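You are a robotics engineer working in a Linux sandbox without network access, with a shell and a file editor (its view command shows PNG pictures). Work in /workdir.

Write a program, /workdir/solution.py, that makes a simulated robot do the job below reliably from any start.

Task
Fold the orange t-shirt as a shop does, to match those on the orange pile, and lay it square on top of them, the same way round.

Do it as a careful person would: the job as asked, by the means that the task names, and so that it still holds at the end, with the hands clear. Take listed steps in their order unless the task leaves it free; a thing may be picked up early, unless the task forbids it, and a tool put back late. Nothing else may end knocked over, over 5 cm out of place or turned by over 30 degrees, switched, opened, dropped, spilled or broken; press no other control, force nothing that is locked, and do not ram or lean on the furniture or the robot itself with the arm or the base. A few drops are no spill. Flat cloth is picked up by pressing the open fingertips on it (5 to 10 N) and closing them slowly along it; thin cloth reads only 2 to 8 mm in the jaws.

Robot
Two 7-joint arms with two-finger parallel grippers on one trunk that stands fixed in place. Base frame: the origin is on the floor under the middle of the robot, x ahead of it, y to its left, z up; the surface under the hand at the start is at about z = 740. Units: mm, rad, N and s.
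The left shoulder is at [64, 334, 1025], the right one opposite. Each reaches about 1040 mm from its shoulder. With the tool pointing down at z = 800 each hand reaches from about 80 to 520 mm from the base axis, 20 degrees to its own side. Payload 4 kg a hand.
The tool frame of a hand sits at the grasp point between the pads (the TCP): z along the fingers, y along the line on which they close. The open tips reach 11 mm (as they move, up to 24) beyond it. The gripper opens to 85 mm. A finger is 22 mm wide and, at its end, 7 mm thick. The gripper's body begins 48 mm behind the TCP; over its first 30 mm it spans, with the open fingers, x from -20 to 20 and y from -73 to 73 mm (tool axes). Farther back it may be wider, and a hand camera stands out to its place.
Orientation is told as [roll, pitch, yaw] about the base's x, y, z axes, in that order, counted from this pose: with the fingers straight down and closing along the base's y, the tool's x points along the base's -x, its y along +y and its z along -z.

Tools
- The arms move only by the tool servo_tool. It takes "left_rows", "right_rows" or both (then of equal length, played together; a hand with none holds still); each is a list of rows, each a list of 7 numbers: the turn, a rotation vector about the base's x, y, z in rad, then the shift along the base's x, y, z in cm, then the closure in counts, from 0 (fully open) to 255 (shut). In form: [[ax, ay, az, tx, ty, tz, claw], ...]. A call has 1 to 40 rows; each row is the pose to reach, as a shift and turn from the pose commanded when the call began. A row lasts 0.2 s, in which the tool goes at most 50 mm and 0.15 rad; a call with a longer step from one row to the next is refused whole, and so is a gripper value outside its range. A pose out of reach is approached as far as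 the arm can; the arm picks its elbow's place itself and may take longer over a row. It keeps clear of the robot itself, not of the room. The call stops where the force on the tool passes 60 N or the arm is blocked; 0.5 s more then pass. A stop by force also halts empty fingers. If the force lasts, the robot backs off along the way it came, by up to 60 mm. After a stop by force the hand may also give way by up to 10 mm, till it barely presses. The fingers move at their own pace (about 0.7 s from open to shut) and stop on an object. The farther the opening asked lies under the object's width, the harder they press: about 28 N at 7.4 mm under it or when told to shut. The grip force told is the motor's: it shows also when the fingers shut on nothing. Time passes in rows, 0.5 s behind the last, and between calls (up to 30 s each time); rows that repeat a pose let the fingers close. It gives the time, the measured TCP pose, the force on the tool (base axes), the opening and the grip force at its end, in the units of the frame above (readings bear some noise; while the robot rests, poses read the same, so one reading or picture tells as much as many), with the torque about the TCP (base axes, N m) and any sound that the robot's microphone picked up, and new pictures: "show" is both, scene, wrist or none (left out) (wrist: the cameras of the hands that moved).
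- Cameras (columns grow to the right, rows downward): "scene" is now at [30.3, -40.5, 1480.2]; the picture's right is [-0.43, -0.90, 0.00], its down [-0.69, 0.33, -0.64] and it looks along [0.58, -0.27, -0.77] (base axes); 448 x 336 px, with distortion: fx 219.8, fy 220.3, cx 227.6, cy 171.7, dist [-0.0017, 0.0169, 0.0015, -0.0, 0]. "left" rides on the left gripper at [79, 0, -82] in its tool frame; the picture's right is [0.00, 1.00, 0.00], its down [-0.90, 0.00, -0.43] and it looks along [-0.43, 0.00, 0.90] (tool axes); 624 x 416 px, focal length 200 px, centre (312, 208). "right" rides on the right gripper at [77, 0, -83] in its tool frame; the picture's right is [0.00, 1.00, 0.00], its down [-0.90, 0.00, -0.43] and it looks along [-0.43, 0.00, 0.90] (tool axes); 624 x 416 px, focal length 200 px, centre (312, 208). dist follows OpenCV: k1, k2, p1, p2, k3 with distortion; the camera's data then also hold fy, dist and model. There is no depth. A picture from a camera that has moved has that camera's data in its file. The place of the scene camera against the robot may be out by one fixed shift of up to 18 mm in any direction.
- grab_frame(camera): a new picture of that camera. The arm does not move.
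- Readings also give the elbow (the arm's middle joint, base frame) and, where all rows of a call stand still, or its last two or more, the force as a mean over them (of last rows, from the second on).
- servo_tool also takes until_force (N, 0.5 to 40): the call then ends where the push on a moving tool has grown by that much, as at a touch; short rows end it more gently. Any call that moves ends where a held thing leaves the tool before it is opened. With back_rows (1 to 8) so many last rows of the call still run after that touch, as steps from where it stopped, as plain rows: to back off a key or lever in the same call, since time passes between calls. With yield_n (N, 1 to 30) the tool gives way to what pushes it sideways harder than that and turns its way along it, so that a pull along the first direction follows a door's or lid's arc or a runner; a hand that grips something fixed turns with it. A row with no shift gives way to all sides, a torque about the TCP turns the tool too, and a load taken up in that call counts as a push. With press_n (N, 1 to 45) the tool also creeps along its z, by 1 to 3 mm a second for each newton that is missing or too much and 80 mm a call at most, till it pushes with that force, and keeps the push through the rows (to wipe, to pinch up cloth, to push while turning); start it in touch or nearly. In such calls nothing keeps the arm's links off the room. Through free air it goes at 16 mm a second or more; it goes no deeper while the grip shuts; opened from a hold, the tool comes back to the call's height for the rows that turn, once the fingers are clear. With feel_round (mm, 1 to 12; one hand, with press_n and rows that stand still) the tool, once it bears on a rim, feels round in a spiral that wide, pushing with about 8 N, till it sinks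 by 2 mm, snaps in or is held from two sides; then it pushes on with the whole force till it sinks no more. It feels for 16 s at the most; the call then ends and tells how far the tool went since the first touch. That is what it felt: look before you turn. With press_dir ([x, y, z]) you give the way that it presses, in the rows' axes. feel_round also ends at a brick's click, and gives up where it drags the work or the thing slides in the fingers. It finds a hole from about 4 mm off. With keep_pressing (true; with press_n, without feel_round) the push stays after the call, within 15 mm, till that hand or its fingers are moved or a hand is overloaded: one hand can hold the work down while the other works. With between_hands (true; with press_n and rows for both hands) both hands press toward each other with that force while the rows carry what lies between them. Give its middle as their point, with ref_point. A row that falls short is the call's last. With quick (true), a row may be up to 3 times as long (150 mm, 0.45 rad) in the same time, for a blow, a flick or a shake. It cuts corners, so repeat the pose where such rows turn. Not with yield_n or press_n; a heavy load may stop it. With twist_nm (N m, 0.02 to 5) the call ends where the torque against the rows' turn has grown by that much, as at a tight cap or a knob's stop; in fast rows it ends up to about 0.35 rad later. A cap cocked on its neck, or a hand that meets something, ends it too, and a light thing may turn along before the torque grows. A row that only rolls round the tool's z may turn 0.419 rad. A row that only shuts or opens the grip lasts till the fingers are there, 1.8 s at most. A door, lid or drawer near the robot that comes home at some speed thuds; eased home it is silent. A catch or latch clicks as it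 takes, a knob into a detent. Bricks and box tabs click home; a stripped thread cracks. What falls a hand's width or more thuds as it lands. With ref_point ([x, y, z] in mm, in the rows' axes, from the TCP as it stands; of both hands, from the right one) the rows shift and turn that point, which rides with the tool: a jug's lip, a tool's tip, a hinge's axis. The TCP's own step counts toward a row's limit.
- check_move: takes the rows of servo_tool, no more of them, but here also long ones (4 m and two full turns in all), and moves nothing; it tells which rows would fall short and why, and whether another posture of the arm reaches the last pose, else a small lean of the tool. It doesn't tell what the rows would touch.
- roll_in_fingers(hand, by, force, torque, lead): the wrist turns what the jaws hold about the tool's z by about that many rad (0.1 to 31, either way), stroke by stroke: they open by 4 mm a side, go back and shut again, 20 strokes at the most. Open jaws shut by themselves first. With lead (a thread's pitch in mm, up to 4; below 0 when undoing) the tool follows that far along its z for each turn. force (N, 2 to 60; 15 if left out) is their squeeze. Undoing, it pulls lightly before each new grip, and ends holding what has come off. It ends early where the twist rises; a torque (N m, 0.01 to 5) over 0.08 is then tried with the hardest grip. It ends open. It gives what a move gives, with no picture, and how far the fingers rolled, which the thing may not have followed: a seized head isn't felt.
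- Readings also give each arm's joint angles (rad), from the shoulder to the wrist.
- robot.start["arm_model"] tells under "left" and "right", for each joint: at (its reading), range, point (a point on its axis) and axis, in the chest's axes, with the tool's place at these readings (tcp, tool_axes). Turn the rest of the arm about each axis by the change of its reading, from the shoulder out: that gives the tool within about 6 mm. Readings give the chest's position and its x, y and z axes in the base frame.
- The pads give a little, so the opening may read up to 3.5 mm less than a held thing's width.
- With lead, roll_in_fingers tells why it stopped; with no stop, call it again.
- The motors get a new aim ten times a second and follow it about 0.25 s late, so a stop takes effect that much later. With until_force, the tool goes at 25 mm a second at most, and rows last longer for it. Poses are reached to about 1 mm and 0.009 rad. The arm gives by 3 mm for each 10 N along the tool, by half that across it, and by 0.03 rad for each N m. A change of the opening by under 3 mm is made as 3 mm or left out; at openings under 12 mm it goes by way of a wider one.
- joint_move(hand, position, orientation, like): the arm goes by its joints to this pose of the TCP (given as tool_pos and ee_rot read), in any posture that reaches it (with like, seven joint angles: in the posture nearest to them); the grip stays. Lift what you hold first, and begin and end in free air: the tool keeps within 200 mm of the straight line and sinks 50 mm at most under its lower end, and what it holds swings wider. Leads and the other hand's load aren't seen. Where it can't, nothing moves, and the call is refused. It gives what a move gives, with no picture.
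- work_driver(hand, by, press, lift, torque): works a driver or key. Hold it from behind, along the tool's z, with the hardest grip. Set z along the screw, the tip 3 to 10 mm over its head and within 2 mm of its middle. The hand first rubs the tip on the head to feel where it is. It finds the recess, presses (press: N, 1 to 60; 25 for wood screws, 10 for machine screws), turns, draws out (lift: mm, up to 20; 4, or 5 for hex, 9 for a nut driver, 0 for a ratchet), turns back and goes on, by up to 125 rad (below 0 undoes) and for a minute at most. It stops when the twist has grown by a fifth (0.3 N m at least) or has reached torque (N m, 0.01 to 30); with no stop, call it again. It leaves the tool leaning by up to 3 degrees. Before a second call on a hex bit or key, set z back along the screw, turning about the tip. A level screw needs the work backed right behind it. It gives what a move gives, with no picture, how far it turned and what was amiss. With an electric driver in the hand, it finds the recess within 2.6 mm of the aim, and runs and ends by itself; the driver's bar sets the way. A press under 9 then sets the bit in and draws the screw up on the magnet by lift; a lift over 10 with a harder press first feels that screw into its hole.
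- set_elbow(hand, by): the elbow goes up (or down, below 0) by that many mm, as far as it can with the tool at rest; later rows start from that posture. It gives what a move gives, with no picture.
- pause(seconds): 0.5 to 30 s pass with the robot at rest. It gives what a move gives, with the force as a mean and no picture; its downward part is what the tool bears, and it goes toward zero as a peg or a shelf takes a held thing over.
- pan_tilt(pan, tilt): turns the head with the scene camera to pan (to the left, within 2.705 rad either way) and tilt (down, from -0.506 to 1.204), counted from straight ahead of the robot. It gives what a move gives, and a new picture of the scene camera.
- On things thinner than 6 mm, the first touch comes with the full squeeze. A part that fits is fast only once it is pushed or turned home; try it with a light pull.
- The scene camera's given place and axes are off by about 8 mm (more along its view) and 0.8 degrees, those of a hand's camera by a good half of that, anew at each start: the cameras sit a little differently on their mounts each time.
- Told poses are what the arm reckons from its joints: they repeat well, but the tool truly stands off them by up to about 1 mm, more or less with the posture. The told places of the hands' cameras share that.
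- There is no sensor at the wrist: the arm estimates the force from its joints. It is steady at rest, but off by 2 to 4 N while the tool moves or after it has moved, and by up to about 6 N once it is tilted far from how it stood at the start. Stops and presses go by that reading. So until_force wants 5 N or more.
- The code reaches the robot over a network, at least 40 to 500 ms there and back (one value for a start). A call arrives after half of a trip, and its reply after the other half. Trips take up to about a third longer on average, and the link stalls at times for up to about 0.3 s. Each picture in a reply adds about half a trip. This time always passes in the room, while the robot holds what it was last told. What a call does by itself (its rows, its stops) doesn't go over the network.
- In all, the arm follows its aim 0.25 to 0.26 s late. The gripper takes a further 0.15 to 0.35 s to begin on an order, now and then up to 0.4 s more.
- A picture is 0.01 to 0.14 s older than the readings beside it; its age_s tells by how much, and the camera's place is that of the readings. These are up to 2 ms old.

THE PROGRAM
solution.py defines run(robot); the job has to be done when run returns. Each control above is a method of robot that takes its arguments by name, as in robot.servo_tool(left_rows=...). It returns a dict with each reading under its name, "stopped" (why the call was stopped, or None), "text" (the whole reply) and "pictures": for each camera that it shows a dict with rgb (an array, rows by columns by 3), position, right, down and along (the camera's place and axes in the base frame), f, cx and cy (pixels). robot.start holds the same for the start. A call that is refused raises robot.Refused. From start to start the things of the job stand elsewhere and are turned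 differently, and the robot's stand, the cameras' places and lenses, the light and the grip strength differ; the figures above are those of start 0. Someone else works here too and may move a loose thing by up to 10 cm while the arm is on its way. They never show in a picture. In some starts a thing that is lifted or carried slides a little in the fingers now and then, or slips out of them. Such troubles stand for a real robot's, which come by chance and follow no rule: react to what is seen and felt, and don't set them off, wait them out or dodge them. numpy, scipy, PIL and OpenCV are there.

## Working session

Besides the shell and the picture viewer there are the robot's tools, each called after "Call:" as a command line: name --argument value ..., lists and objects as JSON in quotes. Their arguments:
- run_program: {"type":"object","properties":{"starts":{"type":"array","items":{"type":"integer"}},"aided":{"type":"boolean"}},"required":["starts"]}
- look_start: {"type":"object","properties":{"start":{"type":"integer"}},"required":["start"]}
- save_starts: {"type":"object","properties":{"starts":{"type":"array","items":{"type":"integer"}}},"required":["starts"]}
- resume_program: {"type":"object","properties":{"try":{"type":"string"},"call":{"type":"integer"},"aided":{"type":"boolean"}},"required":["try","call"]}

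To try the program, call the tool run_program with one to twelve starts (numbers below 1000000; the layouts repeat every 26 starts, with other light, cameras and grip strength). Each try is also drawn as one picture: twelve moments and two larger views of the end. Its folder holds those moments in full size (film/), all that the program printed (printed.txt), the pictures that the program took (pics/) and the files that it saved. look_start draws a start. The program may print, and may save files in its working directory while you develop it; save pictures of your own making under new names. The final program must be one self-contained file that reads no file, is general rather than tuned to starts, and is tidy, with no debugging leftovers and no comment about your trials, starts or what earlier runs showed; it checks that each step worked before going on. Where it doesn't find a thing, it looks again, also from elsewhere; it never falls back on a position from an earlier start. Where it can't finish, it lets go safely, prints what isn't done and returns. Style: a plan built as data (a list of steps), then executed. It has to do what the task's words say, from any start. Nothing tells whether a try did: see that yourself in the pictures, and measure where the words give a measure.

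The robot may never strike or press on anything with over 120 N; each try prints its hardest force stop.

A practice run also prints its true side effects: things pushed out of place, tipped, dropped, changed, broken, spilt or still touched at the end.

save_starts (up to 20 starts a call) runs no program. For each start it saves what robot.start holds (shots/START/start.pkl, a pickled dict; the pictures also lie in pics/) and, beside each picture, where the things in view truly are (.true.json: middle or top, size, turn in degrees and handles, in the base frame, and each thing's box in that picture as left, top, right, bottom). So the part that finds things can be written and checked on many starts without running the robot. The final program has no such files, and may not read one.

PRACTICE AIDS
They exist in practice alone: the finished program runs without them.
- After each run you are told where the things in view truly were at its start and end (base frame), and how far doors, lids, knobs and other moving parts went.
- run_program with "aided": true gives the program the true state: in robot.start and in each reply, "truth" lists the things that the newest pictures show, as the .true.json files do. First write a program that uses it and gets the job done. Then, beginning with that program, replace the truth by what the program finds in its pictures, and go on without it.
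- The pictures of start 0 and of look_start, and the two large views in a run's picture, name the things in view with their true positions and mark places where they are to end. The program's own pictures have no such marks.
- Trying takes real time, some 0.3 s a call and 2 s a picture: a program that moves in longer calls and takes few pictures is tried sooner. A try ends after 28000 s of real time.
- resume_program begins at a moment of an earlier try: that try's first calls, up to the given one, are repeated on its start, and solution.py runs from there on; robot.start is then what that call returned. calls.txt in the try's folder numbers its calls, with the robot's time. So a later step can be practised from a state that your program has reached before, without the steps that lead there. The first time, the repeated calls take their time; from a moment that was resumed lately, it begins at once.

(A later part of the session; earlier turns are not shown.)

```bash
cd /workdir; cat src/g_plan*; cat src/d_shapes*; cat dev/go.sh dev/mk.sh dev/ed.py
```

```text
# ---------------------------------------------------------------- the plan

@dataclass
class Step:
    """`fallback` is how many steps to go back where a mishap has also undone the step before."""
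    goal: str
    do: Callable
    check: Callable
    fallback: int = 0


PLAN = [
    Step('find the table, the pile and the shirt', Job.survey, Job.check_survey),
    Step('make room on the table', Job.make_room, Job.check_room),
    Step('lay the shirt out face down', Job.open_out, Job.check_open, 1),
    Step('fold in the far side', Job.fold_far_side, Job.check_far_side, 2),
    Step('fold in the near sleeve', Job.fold_sleeve, Job.check_sleeve, 3),
    Step('fold in the near side', Job.fold_near_side, Job.check_strip, 4),
    Step('fold the collar half over', Job.fold_length, Job.check_packet, 5),
    Step('set the pile in line with the shirt', Job.turn_pile, Job.check_berth, 6),
    Step('draw the shirt onto the pile', Job.stack, Job.check_stack, 7),
    Step('bring its collar to the middle', Job.centre_collar, Job.check_collar, 8),
    Step('put the pile back', Job.put_pile_back, Job.check_home),
]
MOST_MISHAPS = 12


def succeeds(job, action):
    try:
        action(job)
    except (Mishap, job.robot.Refused) as trouble:
        print(f'setback: {trouble}')
        return False
    return True


def execute(job, index=0):
    """Works through the plan; returns the steps that are left undone."""
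    mishaps = in_a_row = 0
    while index < len(PLAN) and mishaps <= MOST_MISHAPS:
        step = PLAN[index]
        if succeeds(job, step.do) and succeeds(job, step.check):
            index, in_a_row = index + 1, 0
            continue
        mishaps, in_a_row = mishaps + 1, in_a_row + 1
        succeeds(job, Job.let_go)
        if step.fallback and (in_a_row > 2 or not succeeds(job, PLAN[index - 1].check)):
            index -= step.fallback
    return PLAN[index:]


def run(robot):
    job = Job(robot)
    undone = execute(job)
    if undone and job.home and not succeeds(job, Job.put_pile_back):
        succeeds(job, Job.let_go)
    print('not done: ' + '; '.join(step.goal for step in undone) if undone else 'done')
# ---------------------------------------------------------------- shapes

@dataclass
class Frame:
    """A shirt's own axes on the table: u runs toward the collar, v across it, `skew` off square where the cloth is sheared."""
    origin: np.ndarray
    angle: float
    skew: float = 0.

    @property
    def axes(self):
        return np.array([toward(self.angle), toward(self.angle + 90 + self.skew)])

    def place(self, uv):
        return self.origin + np.asarray(uv, float) @ self.axes

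    def moved(self, uv, turn=0.):
        return Frame(self.place(uv), self.angle + turn, self.skew)

    def local(self, xy):
        return (np.asarray(xy, float)[..., :2] - self.origin) @ np.linalg.inv(self.axes)


@dataclass
class Corner:
    point: np.ndarray
    out: np.ndarray
    turn: float


class Piece:
    """The outline of a patch of cloth, counterclockwise in steps of 5 mm. `clear` marks where bare table borders it."""

    def __init__(self, points, clear):
        signed = cv2.contourArea(points.astype(np.float32), True)
        if signed < 0:
            points, clear = points[::-1], clear[::-1]
        points = ndimage.gaussian_filter1d(points, 1., axis=0, mode='wrap')
        way = np.concatenate([[0.], np.cumsum(np.linalg.norm(np.diff(points, axis=0), axis=1))])
        picks = np.minimum(np.searchsorted(way, np.arange(0., way[-1], 5.)), len(points) - 1)
        along = np.roll(points, -3, 0) - np.roll(points, 3, 0)
        self.normals = (along[:, ::-1] * vec(1, -1) / np.maximum(np.linalg.norm(along, axis=1), 1e-6)[:, None])[picks]
        self.points, self.clear = points[picks] + self.normals * PIXEL / 2, clear[picks]
        self.area = abs(signed) + way[-1] * PIXEL / 2
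        moments = cv2.moments(self.points.astype(np.float32))
        self.centre = vec(moments['m10'], moments['m01']) / moments['m00']

    @property
    def edge(self):
        return self.points[self.clear]

    def corners(self, arm=9, least=40.):
        """Places where the outline turns outward by that many degrees or more."""
        before, after = self.points - np.roll(self.points, arm, 0), np.roll(self.points, -arm, 0) - self.points
        turns = wrap(np.degrees(np.arctan2(after[:, 1], after[:, 0]) - np.arctan2(before[:, 1], before[:, 0])))
        peaks = (turns >= ndimage.maximum_filter1d(turns, 2 * arm + 1, mode='wrap')) & (turns > least)
        return [Corner(self.points[i], unit(unit(before[i]) - unit(after[i])), turns[i]) for i in np.flatnonzero(peaks)]

    def distance(self, points):
        return np.linalg.norm(self.points - np.asarray(points)[..., None, :], axis=-1).min(-1)

    def corner_at(self, point, arm=9):
        """The outline's nearest place to a point, with the way out of the cloth there."""
        i = int(np.argmin(np.linalg.norm(self.points - point, axis=1)))
        return Corner(self.points[i], unit(np.take(self.normals, range(i - arm, i + arm + 1), 0, mode='wrap').sum(0)), 0.)

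    def farthest(self, way):
        return self.corner_at(self.points[np.argmax(self.points @ way)])


def border(pieces, frame, axis, sign, span):
    """Where the straight edge that faces along a frame's axis lies, at both ends of a span along that edge."""
    uv = frame.local(np.vstack([piece.edge[sign * piece.normals[piece.clear] @ frame.axes[axis] > .8] for piece in pieces]))
    uv = uv[(uv[:, 1 - axis] > span[0]) & (uv[:, 1 - axis] < span[1])]
    if len(uv) < 10 or np.ptp(uv[:, 1 - axis]) < .35 * (span[1] - span[0]):
        raise Mishap('an edge of the shirt is not where it should be')
    slope, offset = stats.theilslopes(uv[:, axis], uv[:, 1 - axis], method='joint')[:2]
    return offset + slope * vec(*span)


class Pattern:
    """A known outline that can be laid over the edges seen."""
    STEP, MARGIN = 2., 160.

    def __init__(self, polygon):
        self.polygon = np.array(polygon, float)
        self.area = cv2.contourArea(self.polygon.astype(np.float32))
        self.middle = (self.polygon.min(0) + self.polygon.max(0)) / 2
        self.low = self.polygon.min(0) - self.MARGIN
        inside = np.zeros(((self.polygon.max(0) + self.MARGIN - self.low) / self.STEP).astype(int), np.uint8)
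        cv2.fillPoly(inside, [np.round((self.polygon - self.low) / self.STEP)[:, ::-1].astype(np.int32)], 1)
        self.field = self.STEP * (ndimage.distance_transform_edt(1 - inside) - ndimage.distance_transform_edt(inside))

    def beyond(self, uv, order=1):
        """How far points lie outside the outline; below zero inside."""
        return ndimage.map_coordinates(self.field, np.moveaxis((uv - self.low) / self.STEP, -1, 0), order=order, mode='nearest')

    def agreement(self, uv, blur, strict, order=1):
        beyond = self.beyond(uv, order)
        return np.mean(np.exp(-(beyond / blur) ** 2) - strict * np.clip((beyond - blur) / 30, 0, 2), -1)

    def fit(self, edge, guess, turn, shift, loose=False):
        """The frame, within that turn and shift of a guess, in which most edge points lie on the outline, and their share.

        `loose` cloth may be sheared, and points outside the outline count against it, since folds only take cloth away."""
        def frame(pose):
            axes = Frame(np.zeros(2), *pose[2:])
            return replace(axes, origin=pose[:2] - axes.place(self.middle))

        def misfit(pose, blur):
            return (frame(pose).skew / 60) ** 2 - self.agreement(frame(pose).local(edge), blur, loose)
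        few = edge[::max(1, len(edge) // 110)]
        offsets = np.arange(-shift, shift + 1, max(shift / 9, 10.))
        middles = guess.place(self.middle) + np.stack(np.meshgrid(offsets, offsets), -1).reshape(-1, 2)
        seeds = []
        for angle in guess.angle + np.arange(-turn, turn + 1, 5.):
            tries = []
            for shape in [(angle, -10.), (angle, 0.), (angle, 10.)] if loose else [(angle,)]:
                scores = self.agreement(Frame(np.zeros(2), *shape).local(few - middles[:, None]) + self.middle, 22., loose, 0)
                tries.append((scores.max(), np.append(middles[np.argmax(scores)], shape)))
            seeds.append(max(tries, key=lambda seed: seed[0]))
        peaks = ndimage.maximum_filter1d([score for score, _ in seeds], 5)
        seeds = sorted((seed for seed, peak in zip(seeds, peaks) if seed[0] >= peak), key=lambda seed: -seed[0])
        results = []
        for _, pose in seeds[:5]:
            steps = np.vstack([np.zeros(len(pose)), np.diag([8., 8., 2., 3.][:len(pose)])])
            for blur in (16., 8.):
                result = optimize.minimize(misfit, pose, (blur,), 'Nelder-Mead',
                                           options={'initial_simplex': pose + steps, 'xatol': .3, 'fatol': 1e-3})
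                pose = result.x
            results.append((-result.fun, pose))
        score, pose = max(results, key=lambda result: result[0])
        return frame(pose), float(score)


def mirrored(half):
    return Pattern(half + [(u, -v) for u, v in half[::-1]])


HALF_SHIRT = [(0, 253), (392, 249), (376, 297), (478, 362), (557, 295), (602, 205), (650, 90), (668, 75), (649, 40)]
SHIRT = mirrored(HALF_SHIRT)
FOLDED = mirrored([(-182, 105), (-173, 143), (152, 143), (172, 92), (184, 72), (170, 40)])
SHIRT_LENGTH, NECK_U, PRINT_U, HALF_HEM = 668., 649., 462., 253.
HALF_LENGTH, HALF_WIDTH, PILE_HEIGHT = 186., 143., 39.


def patches(views, frame, low, high, height):
    """Each view's shading (log of red) and cloth mask over a rectangle of a frame."""
    uv = level_grid(low, high, height)
    grid = np.dstack([frame.place(uv[..., :2]), uv[..., 2]])
    return [view.from_above(grid, np.log(view.rgb[..., 0] + 5), view.cloth)[1:] for view in views]


def shows_print(views, chest, height=3.):
    """Whether a line of print lies across a frame near its origin: short dark strokes, which a crease does not have."""
    for shade, cloth in patches(views, chest, (-110, -150), (110, 150), height):
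        shade = ndimage.gaussian_filter(shade, (1.2, .6))
        strokes = np.minimum(*(ndimage.grey_closing(shade, size) - shade for size in ((1, 7), (15, 1))))
        strokes = ndimage.uniform_filter(strokes * (ndimage.minimum_filter(cloth, 7) > .9), (9, 20))
        line = ndimage.maximum_filter1d(strokes, 5, 0)
        if np.min([np.roll(line, shift, 1) for shift in (-22, 0, 22)], 0)[8:-8, 32:-32].max() > .022:
            return True
    return False


def neckline(views, frame, height):
    """How strongly the dark arc of a collar shows at the forward end of a folded shirt."""
    depths = []
    for shade, cloth in patches(views, frame, (50, -45), (150, 45), height):
        if cloth.mean() > .97:
            profile = ndimage.gaussian_filter1d(shade.mean(1), 1.5)
            depths.append((ndimage.grey_closing(profile, 19) - profile).max())
    return float(np.mean(depths)) if depths else 0.


def find_collar(view, frame, height, step=1.25):
    """Where in a frame the neck of a folded shirt lies, going by the curved seam of its collar, and how clearly it shows."""
    low = vec(20, -170)
    uv = level_grid(low, (230, 170), height, step)
    _, shade, cloth = view.from_above(np.dstack([frame.place(uv[..., :2]), uv[..., 2]]), np.log(view.rgb[..., :2].sum(-1) + 5), view.cloth)
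    inner = ndimage.minimum_filter(cloth, 7) > .9
    along, mixed, across = (ndimage.gaussian_filter(shade, 1.6, order) * inner for order in ((2, 0), (1, 1), (0, 2)))
    cap = 3 * np.median(np.abs(along + across)[inner]) if inner.any() else 1.
    necks = level_grid((115, -80), (210, 80), 0., step)[..., :2]
    shapes, scores = list(itertools.product((78., 88.), (72., 80.), (-.1, 0., .1))), 0.
    for angle in np.radians(np.linspace(-75, 75, 31)):
        c, s = math.cos(angle), math.sin(angle)
        ridge = ndimage.maximum_filter(np.clip((along * c * c - 2 * mixed * c * s + across * s * s) / cap, -1, 2), 3)
        seams = np.array([necks + (-10 - depth * c, width * s * (1 - .12 * c) - tilt * depth * c) for depth, width, tilt in shapes])
        scores = scores + ndimage.map_coordinates(ridge, np.moveaxis((seams - low) / step, -1, 0), order=0) / 31
    best = np.unravel_index(np.argmax(scores), scores.shape)
    return necks[best[1:]], float(scores[best])


def spine(edge, frame, far):
    """The frame from the middle of the hem to the middle of the neck, their distance and how well the collar fits.

    It goes by the near side and by the collar up to v = `far`, since a shirt is seldom laid without some skew."""
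    u, v = frame.local(edge).T
    collar, side = edge[(u > 590) & (v > -170) & (v < far)], v[(u > 20) & (u < 200) & (v < -170)]
    if len(collar) < 20 or len(side) < 15:
        raise Mishap('the collar and the hem are not both in sight')
    hem = frame.place((0, np.median(side) + HALF_HEM))
    fitted, score = SHIRT.fit(collar, frame, 5, 45)
    neck = fitted.place((NECK_U, 0))
    return Frame(hem, bearing(neck - hem)), norm(neck - hem), score


def fullness(top, piece, frame, side):
    """The share of one half of the shirt's outline, from hem to collar, that lies where the pattern has it."""
    path = np.array([(0, 60)] + HALF_SHIRT[:-2], float) * (1, side)
    spots = frame.place(np.vstack([np.linspace(a, b, int(norm(b - a) / 15), endpoint=False) for a, b in zip(path, path[1:])]))
    seen = top.seen(spots)
    return float(np.sum(seen & (piece.distance(spots) < 20)) / max(seen.sum(), .6 * len(spots)))
#!/bin/bash
# go.sh limit_seconds [python lines...]: builds a logging solution.py
cd /workdir; L=$1; shift
{ echo "_UNTIL = ($(( $(date +%s) + L )), $L)"; for a in "$@"; do echo "$a"; done; } > /tmp/opts.py
dev/mk.sh dev/dbg.py /tmp/opts.py; python -c "import ast;ast.parse(open('solution.py').read())"; date
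#!/bin/bash
# mk.sh [extra files]: builds solution.py
cd /workdir; cat src/a_head.py src/b_arms.py src/c_moves.py src/c_sight.py src/d_shapes.py src/e_site.py src/f_job.py src/g_plan.py "$@" > ${OUT:-solution.py}
def edit(p,pairs):
    p='/workdir/src/'+p+'.py'; s=open(p).read()
    for a,b in pairs:
        if isinstance(a,tuple):
            i=s.index(a[0]); j=s.index(a[1],i) if a[1] else len(s); s=s[:i]+b+s[j:]
        else:
            assert a in s,(p,a); s=s.replace(a,b)
    open(p,'w').write(s)
```

```bash
cd /workdir; sed -n 278,330p src/f_job.py; cat src/e_site.py
```

```text
        def useful(hold):
            return hold.cost() < 40 and any(norm(hold.grips[hand].point - last[hand][:2]) > 130 for hand in HANDS)
        frame, score = self.recognise(piece) if piece.area > .45 * SHIRT.area else (None, 0.)
        self.shirt = frame if score > .33 else None
        if self.shirt:
            hem_hand = LEFT if abs(wrap(COLLAR_RIGHT - frame.angle)) < 118 else RIGHT
            face_up = shows_print(self.views, frame.moved((PRINT_U, 0)))
            holds = list(filter(useful, self.shirt_holds(top, piece, frame, hem_hand, face_up)))
            if piece.area > .72 * SHIRT.area and (face_up or hem_hand == RIGHT):
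                return next((hold for hold in holds if hold.last), None)
        if not holds and self.guesses < 2:
            self.guesses += 1
            holds = list(filter(useful, self.guessed_holds(piece)))
        return min(holds, key=Hold.cost, default=None)

    def open_out(self):
        """Takes the shirt up and lays it out again, until it comes to lie face down with its far edge still in the hands."""
        arms = self.arms
        last = {hand: SHOULDER[hand] for hand in HANDS}
        for _ in range(12):
            hold = self.choose_hold(last)
            if not hold or self.lays > (6 if hold.last else 4):
                length, self.shirt = self.hang(self.cloth((2., 14.))[1][0]), None
                self.lay_away(length, 620, IN_REACH)
            else:
                self.lays, self.hangs, self.shirt = self.lays + 1, 0, None
                pinch(arms, hold.grips)
                self.lay_away(hold.span, 730, DRAWN_TAUT)
                if hold.collar:
                    hand = LEFT if hold.collar == COLLAR_RIGHT else RIGHT
                    self.shirt = Frame(arms.tip(hand)[:2] + vec(-165, 20 * SIDE[hand]), hold.collar)
                if hold.last:
                    return
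            arms.move({'speed': 200, **{hand: Aim(above(arms.tip(hand), 30), None, arms.aim[hand].lean) for hand in HANDS}}, slack=50.)
            arms.holding, last = set(), {hand: arms.tip(hand) for hand in HANDS}
            self.look({'rows': 3, **{hand: Aim(gap=34.) for hand in HANDS}},
                      {hand: Aim(arms.tip(hand) + vec(-10, SIDE[hand] * 25, 110)) for hand in HANDS})
        raise Mishap('the shirt would not lie flat')

    def check_open(self):
        if len(self.arms.holding) < 2:
            raise Mishap('the shirt is no longer in the hands')
        edge = np.vstack([piece.edge for piece in self.cloth()[1]])
        edge = edge[self.shirt.local(edge)[:, 1] < 60]
        frame, score = SHIRT.fit(edge, self.shirt, 10, 60, True) if len(edge) > 100 else (None, 0.)
        if score < .3:
            raise Mishap('the shirt does not lie flat')
        self.shirt = spine(edge, frame, 60)[0]
        if min(self.shirt.local(self.arms.tip(hand))[1] for hand in HANDS) < 112:
            raise Mishap('the edge in the hands is rolled up')

    # ---- folding



# ---------------------------------------------------------------- the place of work

ROOM = vec(100, -1400), vec(1300, 1500)
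FINGER_HALF, PILE_GIVE = 11., 4.


class Site:
    """The robot at its table: what it has seen there, and how it looks, picks grips and slides the pile."""

    def __init__(self, robot):
        self.robot, self.arms = robot, Arms(robot)
        self.fixes = {name: np.zeros(6) for name in CAMERAS}
        self.low, self.high = ROOM
        self.views = []
        self.middle = 0.
        self.pile = self.home = None
        self.pile_height = PILE_HEIGHT

    def keep(self, reading):
        self.views = [View(name, picture, self.fixes) for name, picture in reading['pictures'].items()]
        return self.views

    def lookout(self, x, y):
        """An aim from which a hand's camera sees the table, clear of the wall beyond its right end."""
        return Aim(above((max(x, 470.) if self.arms.cramped(y) else x, max(y, self.low[1] - 60)), 400), 0., vec(20, 0), gap=OPEN)

    def look(self, *legs, x=540., left=None, right=None):
        """Plays the legs, then lifts the hands to where their cameras see the work, and keeps the pictures."""
        ys = {LEFT: self.middle + 280 if left is None else left, RIGHT: self.middle - 280 if right is None else right}
        rise = {hand: replace(aim, tip=above(aim.tip, 200), firm=False) for hand, aim in self.arms.aim.items()
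                if aim.tip[2] < TABLE_Z + 150 and not any(hand in leg for leg in legs)}
        self.keep(self.arms.move(*legs, *([rise] if rise else []), {hand: self.lookout(x, y) for hand, y in ys.items()},
                                 {'rows': 1}, show='both', slack=200.))
        self.arms.settle()

    def look_at_pile(self, *legs):
        x, y = self.pile.origin
        self.look(*legs, x=max(x - 80, 380.), left=max(y + 420, 100.), right=min(y + 60, max(y - 60, -800.)))

    def cloth(self, heights=(3.,)):
        """The top view of the table without the pile, and the patches of cloth in it, largest first."""
        box = self.pile.place([(a * (HALF_LENGTH + 10), b * (HALF_WIDTH + 14)) for a in (-1, 1) for b in (-1, 1)])
        corners = np.array([above(xy, height) for xy in box for height in (0, PILE_HEIGHT)])
        top = TopView(self.views, self.low - 60, self.high + 60, heights, corners)
        pieces = top.pieces()
        if not pieces:
            raise Mishap('the shirt is not in sight')
        return top, pieces

    def find_pile(self, near=None):
        """Measures the pile anew round where it is expected; tells whether it was seen."""
        near = near or self.pile
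        for piece in TopView(self.views, near.origin - 400, near.origin + 400, (8., self.pile_height - 5)).pieces(50000.):
            if len(piece.edge) > 150 and norm(piece.centre - near.origin) < 190:
                frame, score = FOLDED.fit(piece.edge, Frame(piece.centre, near.angle), 35, 30)
                if score > .4:
                    self.pile = frame
                    return True
        return False

    def on_pile(self, point, margin=0.):
        return bool(np.all(np.abs(self.pile.local(point)) < vec(HALF_LENGTH, HALF_WIDTH) + margin))

    def grip(self, point, out, gap, skew=45.):
        """A pinch that sweeps in from about `out`, by ways on which both fingers stand on the same level."""
        point = np.clip(point, self.low + 12, self.high - 12)
        raised, outs = self.on_pile(point), []

        def level(spot):
            if raised:
                return self.on_pile(spot, -8.)
            return np.all(spot > self.low + 4) and np.all(spot < self.high - 4) and not self.on_pile(spot, 24.)
        for turn in np.linspace(-skew, skew, 2 * round(skew / 22) + 1):
            way = toward(bearing(out) + turn)
            blocked = not (level(point - 6 * way) and level(point + (gap + 6) * way))
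            outs.append((bearing(way), (turn / 50) ** 2 + 200 * blocked))
        return Grip(point, outs, gap, PILE_HEIGHT * raised)

    def corner_grip(self, corner, depth, **options):
        return self.grip(corner.point - depth * corner.out, corner.out, depth + 18, **options)

    def slide_path(self, hand, side, offset, goal, others=None):
        """The cost and the aims of keeping a hand's open fingers along one side of the pile on its way.

        Both tips stay down at the table, to catch the lowest shirt. `others` are the other hand's aims at the same moments."""
        turn, paths = wrap(goal.angle - self.pile.angle), []
        tilts, sways = (grid.ravel() for grid in np.meshgrid(np.arange(-28., 21., 2.), np.arange(-4., 5., 2.)))
        for quarter in (90, -90):
            aims, cost = [], float(quarter > 0)
            for k, share in enumerate(np.linspace(0, 1, 7)):
                frame = Frame(self.pile.origin + share * (goal.origin - self.pile.origin), self.pile.angle + share * turn)
                yaw, leans = frame.angle - quarter * side, np.column_stack([sways, -side * tilts]) @ frame.axes
                tip, axes = above(frame.place((offset, side * (HALF_WIDTH + FINGER_HALF - PILE_GIVE))), .5), tool_axes(yaw, leans)
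                costs = 40 * strain(hand, tip, axes) + ((tilts - 10) / 15) ** 2 + (sways / 3) ** 2
                if share in (0, 1):
                    costs += 40 * strain(hand, tip + np.append(side * 40 * frame.axes[1], 70), axes)
                if others:
                    other = others[k]
                    costs += 10 * crowding(skeleton(hand, tip, axes), skeleton(OTHER[hand], other.tip, tool_axes(other.yaw, other.lean)))
                best = int(np.argmin(costs))
                tilt, sway = np.sin(np.radians([tilts[best], sways[best]]))
                tip += np.append(side * frame.axes[1] * 30 * max(-tilt, 0), FINGER_HALF * abs(tilt) + 46 * abs(sway))
                aims.append(Aim(tip, yaw, leans[best], True, OPEN))
                cost += costs[best] / 4
            twists = [wrap(aim.yaw - heading(hand, aim.tip)) for aim in aims]
            paths.append((cost + 1000 * (np.abs(np.diff(twists)).max() > 180), aims))
        return min(paths, key=lambda path: path[0])

    def slide_pile(self, goal, sides, offsets):
        """Slides the pile to a frame with the open fingers of one hand behind it, or of both hands at its two sides."""
        arms, choices = self.arms, []
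        for offset in offsets:
            costs, paths = {}, {}
            for hand in list(sides) * len(sides):
                costs[hand], paths[hand] = self.slide_path(hand, sides[hand], offset, goal, paths.get(OTHER[hand]))
            choices.append((sum(costs.values()), paths))
        paths = min(choices, key=lambda choice: choice[0])[1]

        def beside(end, frame, off, up):
            return {hand: replace(paths[hand][end], tip=paths[hand][end].tip + np.append(side * off * frame.axes[1], up), firm=up < 100)
                    for hand, side in sides.items()}
        for off in (26, 52):
            arms.move(beside(0, self.pile, off + 4, 220), beside(0, self.pile, off, 85), slack=60.)
            arms.settle()
            arms.move({'speed': 200, **beside(0, self.pile, off, 60)})
            if not arms.move({'speed': 60, **beside(0, self.pile, off, 3)}, until_force=14.)['stopped']:
                break
        else:
            raise Mishap('the fingers met something beside the pile')
        self.pile, start = goal, self.pile
        arms.move({'speed': 60, **beside(0, start, 0, 0)}, {'speed': 130, **paths}, {'rows': 1}, slack=40.)
        self.look_at_pile({'speed': 120, **beside(-1, goal, 26, 2)}, beside(-1, goal, 30, 150))
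        if not self.find_pile():
            raise Mishap('the pile is not where it was slid')

    def side_toward(self, way):
        return 1. if self.pile.axes[1] @ way > 0 else -1.

    def push_pile(self, goal):
        """Pushes the pile sideways with whichever hand does it more easily."""
        side = self.side_toward(self.pile.origin - goal.origin)
        ys = [frame.origin[1] + side * HALF_WIDTH for frame in (self.pile, goal)]
        hand = min(HANDS if min(ys) - 330 > self.low[1] - 60 else [RIGHT], key=lambda h: self.slide_path(h, side, 0., goal)[0])
        other = OTHER[hand]
        y = max(SIDE[other] * y for y in ys) + 430
        if SIDE[other] * self.arms.tip(other)[1] < y:
            self.arms.move({other: self.lookout(420, SIDE[other] * min(y, 800.))}, slack=200.)
        self.slide_pile(goal, {hand: side}, (-25., -5.))

    def carry_pile(self, goal):
        """Turns and shifts the pile between both hands."""
        side = self.side_toward(Y - X)
        self.slide_pile(goal, {LEFT: side, RIGHT: -side}, (0., 25., 50.))

    def let_go(self):
        """Lays down what is held, over the middle of the work, and lifts the hands clear."""
        arms = self.arms
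        try:
            if arms.holding and max(arms.tip(hand)[2] for hand in arms.holding) > TABLE_Z + 110:
                arms.move({hand: Aim(above((560, self.middle + SIDE[hand] * (200 if hand in arms.holding else 420)),
                                           60 if hand in arms.holding else 380), gap=None if hand in arms.holding else OPEN)
                           for hand in HANDS}, slack=300.)
        except (Mishap, self.robot.Refused):
            pass
        arms.holding = set()
        arms.move({'rows': 3, **{hand: Aim(gap=max(arms.aim[hand].gap, 40.)) for hand in HANDS}})
        self.look()
```

```bash
cd /workdir; cat src/c_sight.py src/c_moves.py; cat dev/tv.py; diff /tmp/src_031/f_job.py src/f_job.py
```

```text
# ---------------------------------------------------------------- cameras

CAMERAS = ('left', 'right', 'scene')
MOUNT_PLAY = {'left': (5., .008), 'right': (5., .008), 'scene': (14., .015)}
TABLE_TINT = (.82, .84)
PIXEL = 2.5


class View:
    """A picture, white-balanced on the green table and sorted into cloth and table.

    `fixes` holds each camera's measured offset on its mount."""

    def __init__(self, name, picture, fixes):
        self.name, self.picture, self.fixes = name, picture, fixes
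        self.rgb = picture['rgb'].astype(np.float32)
        r, g, b = cv2.split(cv2.GaussianBlur(self.rgb, (0, 0), .6) + 1)
        greenish = (g * g > 1.17 * r * b) & (g > .92 * r) & (g > 50)
        if greenish.mean() > .04:
            r, b = (c * share / np.median((c / g)[greenish]) for c, share in zip((r, b), TABLE_TINT))
        self.cloth = ((r > 1.38 * g) & (r > 1.7 * b) & (r > 45)).astype(np.float32)
        self.table = ((g * g > 1.17 * r * b) & (g > 1.02 * r) & (g > 36)).astype(np.float32)

    def place(self, fix=None):
        """The camera's position and its axes (right, down, along) as rows."""
        fix = self.fixes[self.name] if fix is None else fix
        axes = np.array([self.picture[key] for key in ('right', 'down', 'along')])
        return self.picture['position'] + fix[:3] @ axes, Rotation.from_rotvec(fix[3:]).as_matrix() @ axes

    def lookup(self, points):
        """Column and row for each point of a level plane, and the pixels that fall on a square mm there."""
        (position, axes), p = self.place(), self.picture
        x, y, depth = np.moveaxis(((points - position) @ axes.T).astype(np.float32), -1, 0)
        ahead, depth = depth > 20, np.maximum(depth, 20)
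        x, y = np.clip(x / depth, -3, 3), np.clip(y / depth, -3, 3)
        k1, k2, p1, p2, k3 = (float(k) for k in p.get('dist', [0.] * 5))
        r2 = x * x + y * y
        radial = 1 + r2 * (k1 + r2 * (k2 + r2 * k3))
        columns = p['cx'] + p['f'] * (x * radial + 2 * p1 * x * y + p2 * (r2 + 2 * x * x))
        rows = p['cy'] + p.get('fy', p['f']) * (y * radial + p1 * (r2 + 2 * y * y) + 2 * p2 * x * y)
        density = p['f'] ** 2 * max(position[2] - points[0, 0, 2], 0.) / depth ** 3
        return np.where(ahead, columns, -9).astype(np.float32), rows.astype(np.float32), density.astype(np.float32)

    def from_above(self, points, *layers):
        columns, rows, density = self.lookup(points)
        return [density] + [cv2.remap(layer, columns, rows, cv2.INTER_LINEAR) for layer in layers]


def level_grid(low, high, height, step=PIXEL):
    x, y = np.meshgrid(*(np.arange(a, b, step) for a, b in zip(low, high)), indexing='ij')
    return np.stack([x, y, np.full_like(x, TABLE_Z + height)], -1)


def disc(radius):
    return cv2.getStructuringElement(cv2.MORPH_ELLIPSE, (2 * radius + 1,) * 2)


def grain(view, grid, kind):
    """The fine pattern of the table or the cloth as seen from above, and where there is one."""
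    region = cv2.erode(cv2.morphologyEx(kind, cv2.MORPH_CLOSE, disc(2)), disc(2))
    density, grey, seen = view.from_above(grid, np.log(view.rgb.mean(-1) + 5), region)
    seen = ((seen > .99) & (density > .015)).astype(np.float32)
    fine, coarse = (cv2.GaussianBlur(grey * seen, (0, 0), s) / (cv2.GaussianBlur(seen, (0, 0), s) + 1e-4) for s in (1.3, 7))
    return (fine - coarse) * seen, seen


def matches(first, second, size=48, search=12):
    """Pairs of grid places at which two patterns show the same patch."""
    (a, seen_a), (b, seen_b), pairs = first, second, []
    for i in range(search, a.shape[0] - size - search, 30):
        for j in range(search, a.shape[1] - size - search, 30):
            if (seen_a * seen_b)[i:i + size, j:j + size].mean() < .85 if seen_a[i + size // 2, j + size // 2] else True:
                continue
            fit = cv2.matchTemplate(b[i - search:i + size + search, j - search:j + size + search],
                                    a[i:i + size, j:j + size], cv2.TM_CCOEFF_NORMED)
            k, m = np.unravel_index(np.argmax(fit), fit.shape)
            if fit[k, m] > .55 and 0 < k < 2 * search and 0 < m < 2 * search:
                fine = [(p[2] - p[0]) / (2 * (2 * p[1] - p[0] - p[2]) + 1e-9) for p in (fit[k - 1:k + 2, m], fit[k, m - 1:m + 2])]
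                middle = vec(i, j) + (size - 1) / 2
                pairs.append((middle, middle + vec(k, m) - search + fine))
    return np.array(pairs)


def calibrate(views, fixes, low, high, step=3.):
    """Finds how each camera sits on its mount, so that all views of the table's pattern agree."""
    grid = level_grid(low, high, 0., step)
    patterns = [grain(view, grid, view.table) for view in views]
    sightings = []
    for (a, first), (b, second) in itertools.combinations(zip(views, patterns), 2):
        pairs = matches(first, second)
        if len(pairs):
            spots = [np.column_stack([low + step * pairs[:, k], np.full(len(pairs), TABLE_Z)]) for k in (0, 1)]
            sightings.append([(view, (spot - view.place()[0]) @ view.place()[1].T) for view, spot in zip((a, b), spots)])
    play = np.repeat([MOUNT_PLAY[name] for name in CAMERAS], 3)

    def errors(scaled):
        trial = dict(zip(CAMERAS, (scaled * play).reshape(3, 6)))

        def landing(view, rays):
            position, axes = view.place(trial[view.name])
            rays = rays @ axes
            return position[:2] + rays[:, :2] * (TABLE_Z - position[2]) / rays[:, 2:]
        return np.concatenate([scaled] + [(landing(*a) - landing(*b)).ravel() / 2 for a, b in sightings])
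    start = np.concatenate([fixes[name] for name in CAMERAS]) / play
    fixes.update(zip(CAMERAS, (optimize.least_squares(errors, start, loss='soft_l1').x * play).reshape(3, 6)))


class TopView:
    """What several views together show of the table: cloth, bare table, or neither where all are blocked.

    A place counts as cloth only if it looks so at each of `heights`, which leaves out the sides of thick things."""

    def __init__(self, views, low, high, heights=(3.,), ignore=None):
        self.low, self.views = vec(*low), views
        grids = [level_grid(low, high, height) for height in heights]
        self.grid = grids[0]
        cloth, table = np.zeros((2,) + self.grid.shape[:2], np.float32)
        for view in views:
            weights, sees_cloth, sees_table = np.stack([view.from_above(grid, view.cloth, view.table) for grid in grids], 1)
            weight = np.minimum(weights[0], .4)
            if ignore is not None:
                sees_cloth *= ~self.shadow(view.place()[0], ignore)
            cloth += weight * sees_cloth.min(0)
            table += weight * sees_table.max(0)
        cloth, table = (cv2.GaussianBlur(votes, (0, 0), 1.) for votes in (cloth, table))
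        self.cloth = (cloth > 1.3 * table) & (cloth > .002)
        self.table = ~self.cloth & (table > .002)

    def shadow(self, eye, corners):
        """The part of the table that a convex body hides from an eye."""
        drop = np.minimum(corners[:, 2:] - eye[2], -30.)
        spots = eye[:2] + (corners[:, :2] - eye[:2]) * (self.grid[0, 0, 2] - eye[2]) / drop
        mask = np.zeros(self.grid.shape[:2], np.uint8)
        cv2.fillConvexPoly(mask, cv2.convexHull(np.round((spots - self.low) / PIXEL)[:, ::-1].astype(np.int32)), 1)
        return mask > 0

    def seen(self, points):
        """Whether each place was in sight of a camera."""
        return ndimage.map_coordinates(self.cloth | self.table, ((points - self.low) / PIXEL).T, order=0)

    def table_bounds(self):
        """The near right and the far left corner of as much of the table as is seen."""
        labels, count = ndimage.label(cv2.morphologyEx((self.table | self.cloth).astype(np.uint8), cv2.MORPH_OPEN, disc(6)))
        top = labels == 1 + np.argmax(ndimage.sum(self.table, labels, range(1, count + 1)))
        top &= self.table
        spans = [np.flatnonzero(top.sum(axis) * PIXEL > 120) for axis in (1, 0)]
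        return [self.low + PIXEL * vec(spans[0][end], spans[1][end]) for end in (0, -1)]

    def pieces(self, least=6000.):
        """The separate patches of cloth on the table, largest first."""
        solid = cv2.morphologyEx(self.cloth.astype(np.uint8), cv2.MORPH_OPEN, disc(1))
        near_table = cv2.dilate(self.table.astype(np.uint8), disc(3)) > 0
        found = []
        for contour in cv2.findContours(solid, cv2.RETR_EXTERNAL, cv2.CHAIN_APPROX_NONE)[0]:
            cells = contour[:, 0, ::-1]
            clear = near_table[cells[:, 0], cells[:, 1]]
            if cv2.contourArea(contour) * PIXEL ** 2 > least and clear.mean() > .25:
                found.append(Piece(self.low + PIXEL * cells, clear))
        return sorted(found, key=lambda piece: -piece.area)


# ---------------------------------------------------------------- handling cloth

@dataclass
class Grip:
    """A pinch at `point`: one finger stands there while the other sweeps in from outside.

    `outs` lists the bearings from which it may come, each with what it counts against it."""
    point: np.ndarray
    outs: list
    gap: float
    floor: float = 0.


def contact_options(hand, grip):
    """Aims for a grip, which lean only so that both fingertips stay level, with their costs and skeletons."""
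    tip, tilts = above(grip.point, grip.floor - 2.), np.arange(-64., 65., 4.)
    options, costs, points = [], [], []
    for (out, penalty), quarter in itertools.product(grip.outs, (90, -90)):
        yaw = out + quarter
        leans = tilts[:, None] * toward(yaw)
        axes = tool_axes(yaw, leans)
        options += [(Aim(tip + 11 * abs(math.sin(math.radians(tilt))) * UP, yaw, lean, True), toward(out))
                    for tilt, lean in zip(tilts, leans)]
        costs.append(penalty + 40 * strain(hand, tip + 12 * UP, axes) + (tilts / 40) ** 2
                     + (wrap(yaw - heading(hand, tip)) / 150) ** 2)
        points.append(skeleton(hand, tip, axes))
    costs, points = np.concatenate(costs), np.concatenate(points)
    keep = np.argsort(costs)[:90]
    return [options[k] for k in keep], costs[keep], points[keep]


def contacts(grips):
    """The easiest aim and way out for one grip or two at once, and what they cost."""
    options = {hand: contact_options(hand, grip) for hand, grip in grips.items()}
    if len(options) == 1:
        (hand, (choices, costs, _)), = options.items()
        return {hand: choices[0]}, float(costs[0])
    (lefts, left_costs, left_points), (rights, right_costs, right_points) = options[LEFT], options[RIGHT]
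    costs = left_costs[:, None] + right_costs + 20 * crowding(left_points[:, None], right_points[None])
    i, j = np.unravel_index(np.argmin(costs), costs.shape)
    return {LEFT: lefts[i], RIGHT: rights[j]}, float(costs.min())


def pinch(arms, grips):
    """Presses the open fingertips on the cloth, closes them along it and lifts a little.

    A hand that gets too little cloth tries again farther in."""
    aims = contacts(grips)[0]
    missing = list(grips)
    for deeper, enough in ((0., 1.7), (12., 1.4), (26., .6)):
        high, over, near, down, shut, up = {}, {}, {'speed': 200}, {'speed': 45}, {'ramp': True, 'rows': 4}, {'speed': 150}
        for hand in missing:
            (aim, out), gap = aims[hand], min(grips[hand].gap + deeper, OPEN)
            end = aim.tip - np.append(out, 0) * deeper
            start = end + np.append(out, 0) * gap / 2
            high[hand] = replace(aim, tip=start + 190 * UP, firm=False, gap=gap) if not deeper else Aim(gap=gap)
            over[hand] = replace(aim, tip=start + 80 * UP)
            near[hand] = replace(aim, tip=start + 12 * UP)
            down[hand] = replace(aim, tip=start)
            shut[hand] = replace(aim, tip=end, gap=SHUT)
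            up[hand] = replace(aim, tip=end + 25 * UP)
        arms.move({'rows': 3, **high}, over, slack=150.)
        arms.settle()
        if any(norm(arms.tip(hand) - aim.tip) > 10 for hand, aim in over.items()):
            arms.move(over)
        arms.move(near, down, shut, {'rows': 3}, up, slack=35.)
        arms.holding |= {hand for hand in missing if arms.gap(hand) >= enough}
        missing = [hand for hand in missing if hand not in arms.holding]
        if not missing:
            return
    raise Mishap(f'the {missing[0]} hand got no cloth')


def arc(start, end, rise, heights, steps=8):
    """Aims along the half ellipse on which an edge goes over, between two heights."""
    angles = np.linspace(0, math.pi, steps + 1)[1:]
    return [Aim(above(start + share * (end - start), heights[0] + share * (heights[1] - heights[0]) + rise * math.sin(angle)))
            for angle, share in zip(angles, (1 - np.cos(angles)) / 2)]


def release(arms, way):
    """The legs that open the fingers a little and draw them off the cloth's edge along `way`."""
    hands, arms.holding = arms.holding, set()

    def shifted(along, up):
        return {hand: replace(arms.aim[hand], tip=arms.tip(hand) + np.append(way * along, up), gap=None, firm=up < 50)
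                for hand in hands}
    return [{'rows': 3, **{hand: Aim(gap=30.) for hand in hands}}, {'speed': 120, **shifted(35, 6)}, shifted(45, 100)]
"""tv.py run [calls...]: montage of top views at looks."""
import sys,pickle,glob,cv2,numpy as np,os,re
sys.path.insert(0,'/workdir/dev')
from rep import *
os.system('OUT=/tmp/sol.py /workdir/dev/mk.sh'); m=module('/tmp/sol.py')
def fixes(run):
    f=sorted(glob.glob(f'/workdir/runs/{run}/state_*.pkl'),key=lambda p:int(re.findall(r'(\d+)\.pkl',p)[0]))
    return pickle.load(open(f[-1],'rb'))[1]['job']['fixes']
def mid(run):
    f=sorted(glob.glob(f'/workdir/runs/{run}/state_*.pkl'),key=lambda p:int(re.findall(r'(\d+)\.pkl',p)[0]))
    return pickle.load(open(f[-1],'rb'))[1]['job']['middle']+30
def names(run):
    return {int(l[:3]):l[17:44].strip() for l in open(f'/workdir/runs/{run}/log.txt') if re.match(r' *\d+ \[',l) and l[:3].strip().isdigit()}
def views(run,r,fx=None):
    fx=fx or fixes(run); return [m.View(c,p,fx) for c,p in full(r)['pictures'].items()]
def top(run,k,R=None,low=None,size=(800,1000),text=None,h=3.):
    R=R or records(run); r=[x for x in R if x[0]==k][0][3]; T=shirt(r); V=views(run,r)
    c=np.array(T['centre'][:2]) if T and 'centre' in T else np.array([650,mid(run)])
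    low=np.array(low if low is not None else (250,c[1]-size[1]/2)); t=m.TopView(V,low,low+size,(h,))
    items=[('ring',np.array(T['own_corners'])[:2],(255,0,0)),('ring',np.array(T['own_corners'])[2:],(0,255,255)),('ring',np.array(T['neck']),(255,0,255))] if T else []
    nxt=[x for x in R if k<x[0]<k+6 and x[1]=='servo_tool' and 'refused' not in x[3] and min(x[3]['left_finger_gap'],x[3]['right_finger_gap'])<10]
    if nxt:
        items+=[('ring',np.array(nxt[0][3][h_+'_tool_pos']),(255,255,255)) for h_ in('left','right') if nxt[0][3][h_+'_finger_gap']<10]
    return label(draw(t,items),text or f'{run[4:]} #{k}')
def looks(run):
    N=names(run); return [k for k,n in N.items() if n in('open_out/look','finish_flap/look','fold_length/look')]
def sheet(ims,cols,path='/tmp/m.png'):
    h=max(i.shape[0] for i in ims); w=max(i.shape[1] for i in ims); S=np.zeros((h*-(-len(ims)//cols),w*cols,3),'u1')
    for n,i in enumerate(ims): S[n//cols*h:n//cols*h+i.shape[0],n%cols*w:n%cols*w+i.shape[1]]=i
    cv2.imwrite(path,S)
def job_at(run,k,R=None):
    """A Job as it stood at call k (pile and table from the last saved state before it)."""
    R=R or records(run); fs=sorted((int(re.findall(r'(\d+)\.pkl',p)[0]),p) for p in glob.glob(f'/workdir/runs/{run}/state_*.pkl'))
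    st=pickle.load(open([p for n,p in fs if n<=k][-1],'rb'))[1]
    def rich(v):
        if isinstance(v,tuple) and len(v)==3 and isinstance(v[0],str) and v[0]=='@':
            o=object.__new__(getattr(m,v[1])); o.__dict__.update(rich(v[2])); return o
        return {a:rich(b) for a,b in v.items()} if isinstance(v,dict) else v
    r=[x for x in R if x[0]==k][0][3]
    class Rb: start=full(r); Refused=Refused
    j=m.Job(Rb); j.__dict__.update(rich(st)['job']); j.keep(Rb.start); j.truth=shirt(r); return j
if __name__=='__main__':
    ims=[]
    for a in sys.argv[1:]:
        run,_,ks=a.partition(':'); R=records(run)
        ims+=[top(run,k,R) for k in ([min(looks(run),key=lambda q:abs(q-int(x))) for x in ks.split(',')] if ks else looks(run))]
    sheet(ims,4 if len(ims)<=16 else 5)
15c15,16
< AWAY = [(340, 720), (385, 600), (450, 460), (550, 310), (690, 165), (880, 110)]
---
> AWAY = [(340, 720), (385, 600), (450, 460), (550, 310), (690, 165)]
> IN_REACH, DRAWN_TAUT = 880., 960.
156,157c157,158
<         A shirt that is recognised is hung by its hem in the left hand or by a sleeve in the right, which turns its
<         collar to the right. Hangs in a row try different corners. Returns the length of cloth between the hands."""
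---
>         A shirt that is recognised is hung by a sleeve in the right hand, which untwists it and turns its collar to the
>         right, or else by its hem in the left. Hangs in a row try different corners. Returns the length between the hands."""
163c164
<                 unwished = {LEFT: 30. * (u > 100), RIGHT: 30. * (u < 360 or abs(v) < 200)}
---
>                 unwished = {LEFT: 22. + 30. * (u > 100), RIGHT: 50. * (u < 420 or abs(v) < 275)}
216c217
<     def shirt_holds(self, top, piece, frame, hem_hand):
---
>     def shirt_holds(self, top, piece, frame, hem_hand, face_up):
218d218
<         face_up = shows_print(self.views, frame.moved((PRINT_U, 0)))
223,224c223
<                 flat = whole > .65 and piece.area > .75 * SHIRT.area
<                 if flat:
---
>                 if whole > .65 and piece.area > .75 * SHIRT.area:
227c226,227
<                 last = flat and hem_hand == LEFT and face_up == (side < 0) and piece.distance(frame.place(SHOULDER_EDGE * (1, side))) < 35
---
>                 flat = whole > .87 and piece.area > .75 * SHIRT.area and piece.distance(frame.place(SHOULDER_EDGE * (1, side))) < 35
>                 last = flat and hem_hand == LEFT and face_up == (side < 0)
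245c245
<     def lay_away(self, span, top):
---
>     def lay_away(self, span, top, reach):
251c251
<         far = AWAY[-1][0] + shift
---
>         far = min(reach + shift, self.high[0] - 55)
254,256c254,256
<         shift += max(far - AWAY[-1][0] - shift, -30.)
<         legs = [self.pair(x + shift, height, span) for x, height in AWAY[:-1] if height <= top]
<         self.keep(self.arms.move(*legs, {'speed': 300, **self.pair(far, AWAY[-1][1], span)}, {'rows': 1}, show='scene', slack=50.))
---
>         shift += np.clip(far - IN_REACH - shift, -30., 0.)
>         legs = [self.pair(x + shift, height, span) for x, height in AWAY if height <= top]
>         self.keep(self.arms.move(*legs, {'speed': 300, **self.pair(far, 110, span)}, {'rows': 1}, show='scene', slack=50.))
272c272,273
<         There is none for a shirt that lies open with its collar to the left: that has to be hung anew."""
---
>         There is none for a shirt that lies open with its collar to the left, or face up with a pleat in it:
>         laying it over again would only twist it more, so it has to be hung anew."""
283,285c284,287
<             if hem_hand == RIGHT and piece.area > .7 * SHIRT.area:
<                 return None
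<             holds = list(filter(useful, self.shirt_holds(top, piece, frame, hem_hand)))
---
>             face_up = shows_print(self.views, frame.moved((PRINT_U, 0)))
>             holds = list(filter(useful, self.shirt_holds(top, piece, frame, hem_hand, face_up)))
>             if piece.area > .72 * SHIRT.area and (face_up or hem_hand == RIGHT):
>                 return next((hold for hold in holds if hold.last), None)
299c301
<                 self.lay_away(length, 620)
---
>                 self.lay_away(length, 620, IN_REACH)
303c305
<                 self.lay_away(hold.span, 730)
---
>                 self.lay_away(hold.span, 730, DRAWN_TAUT)
```

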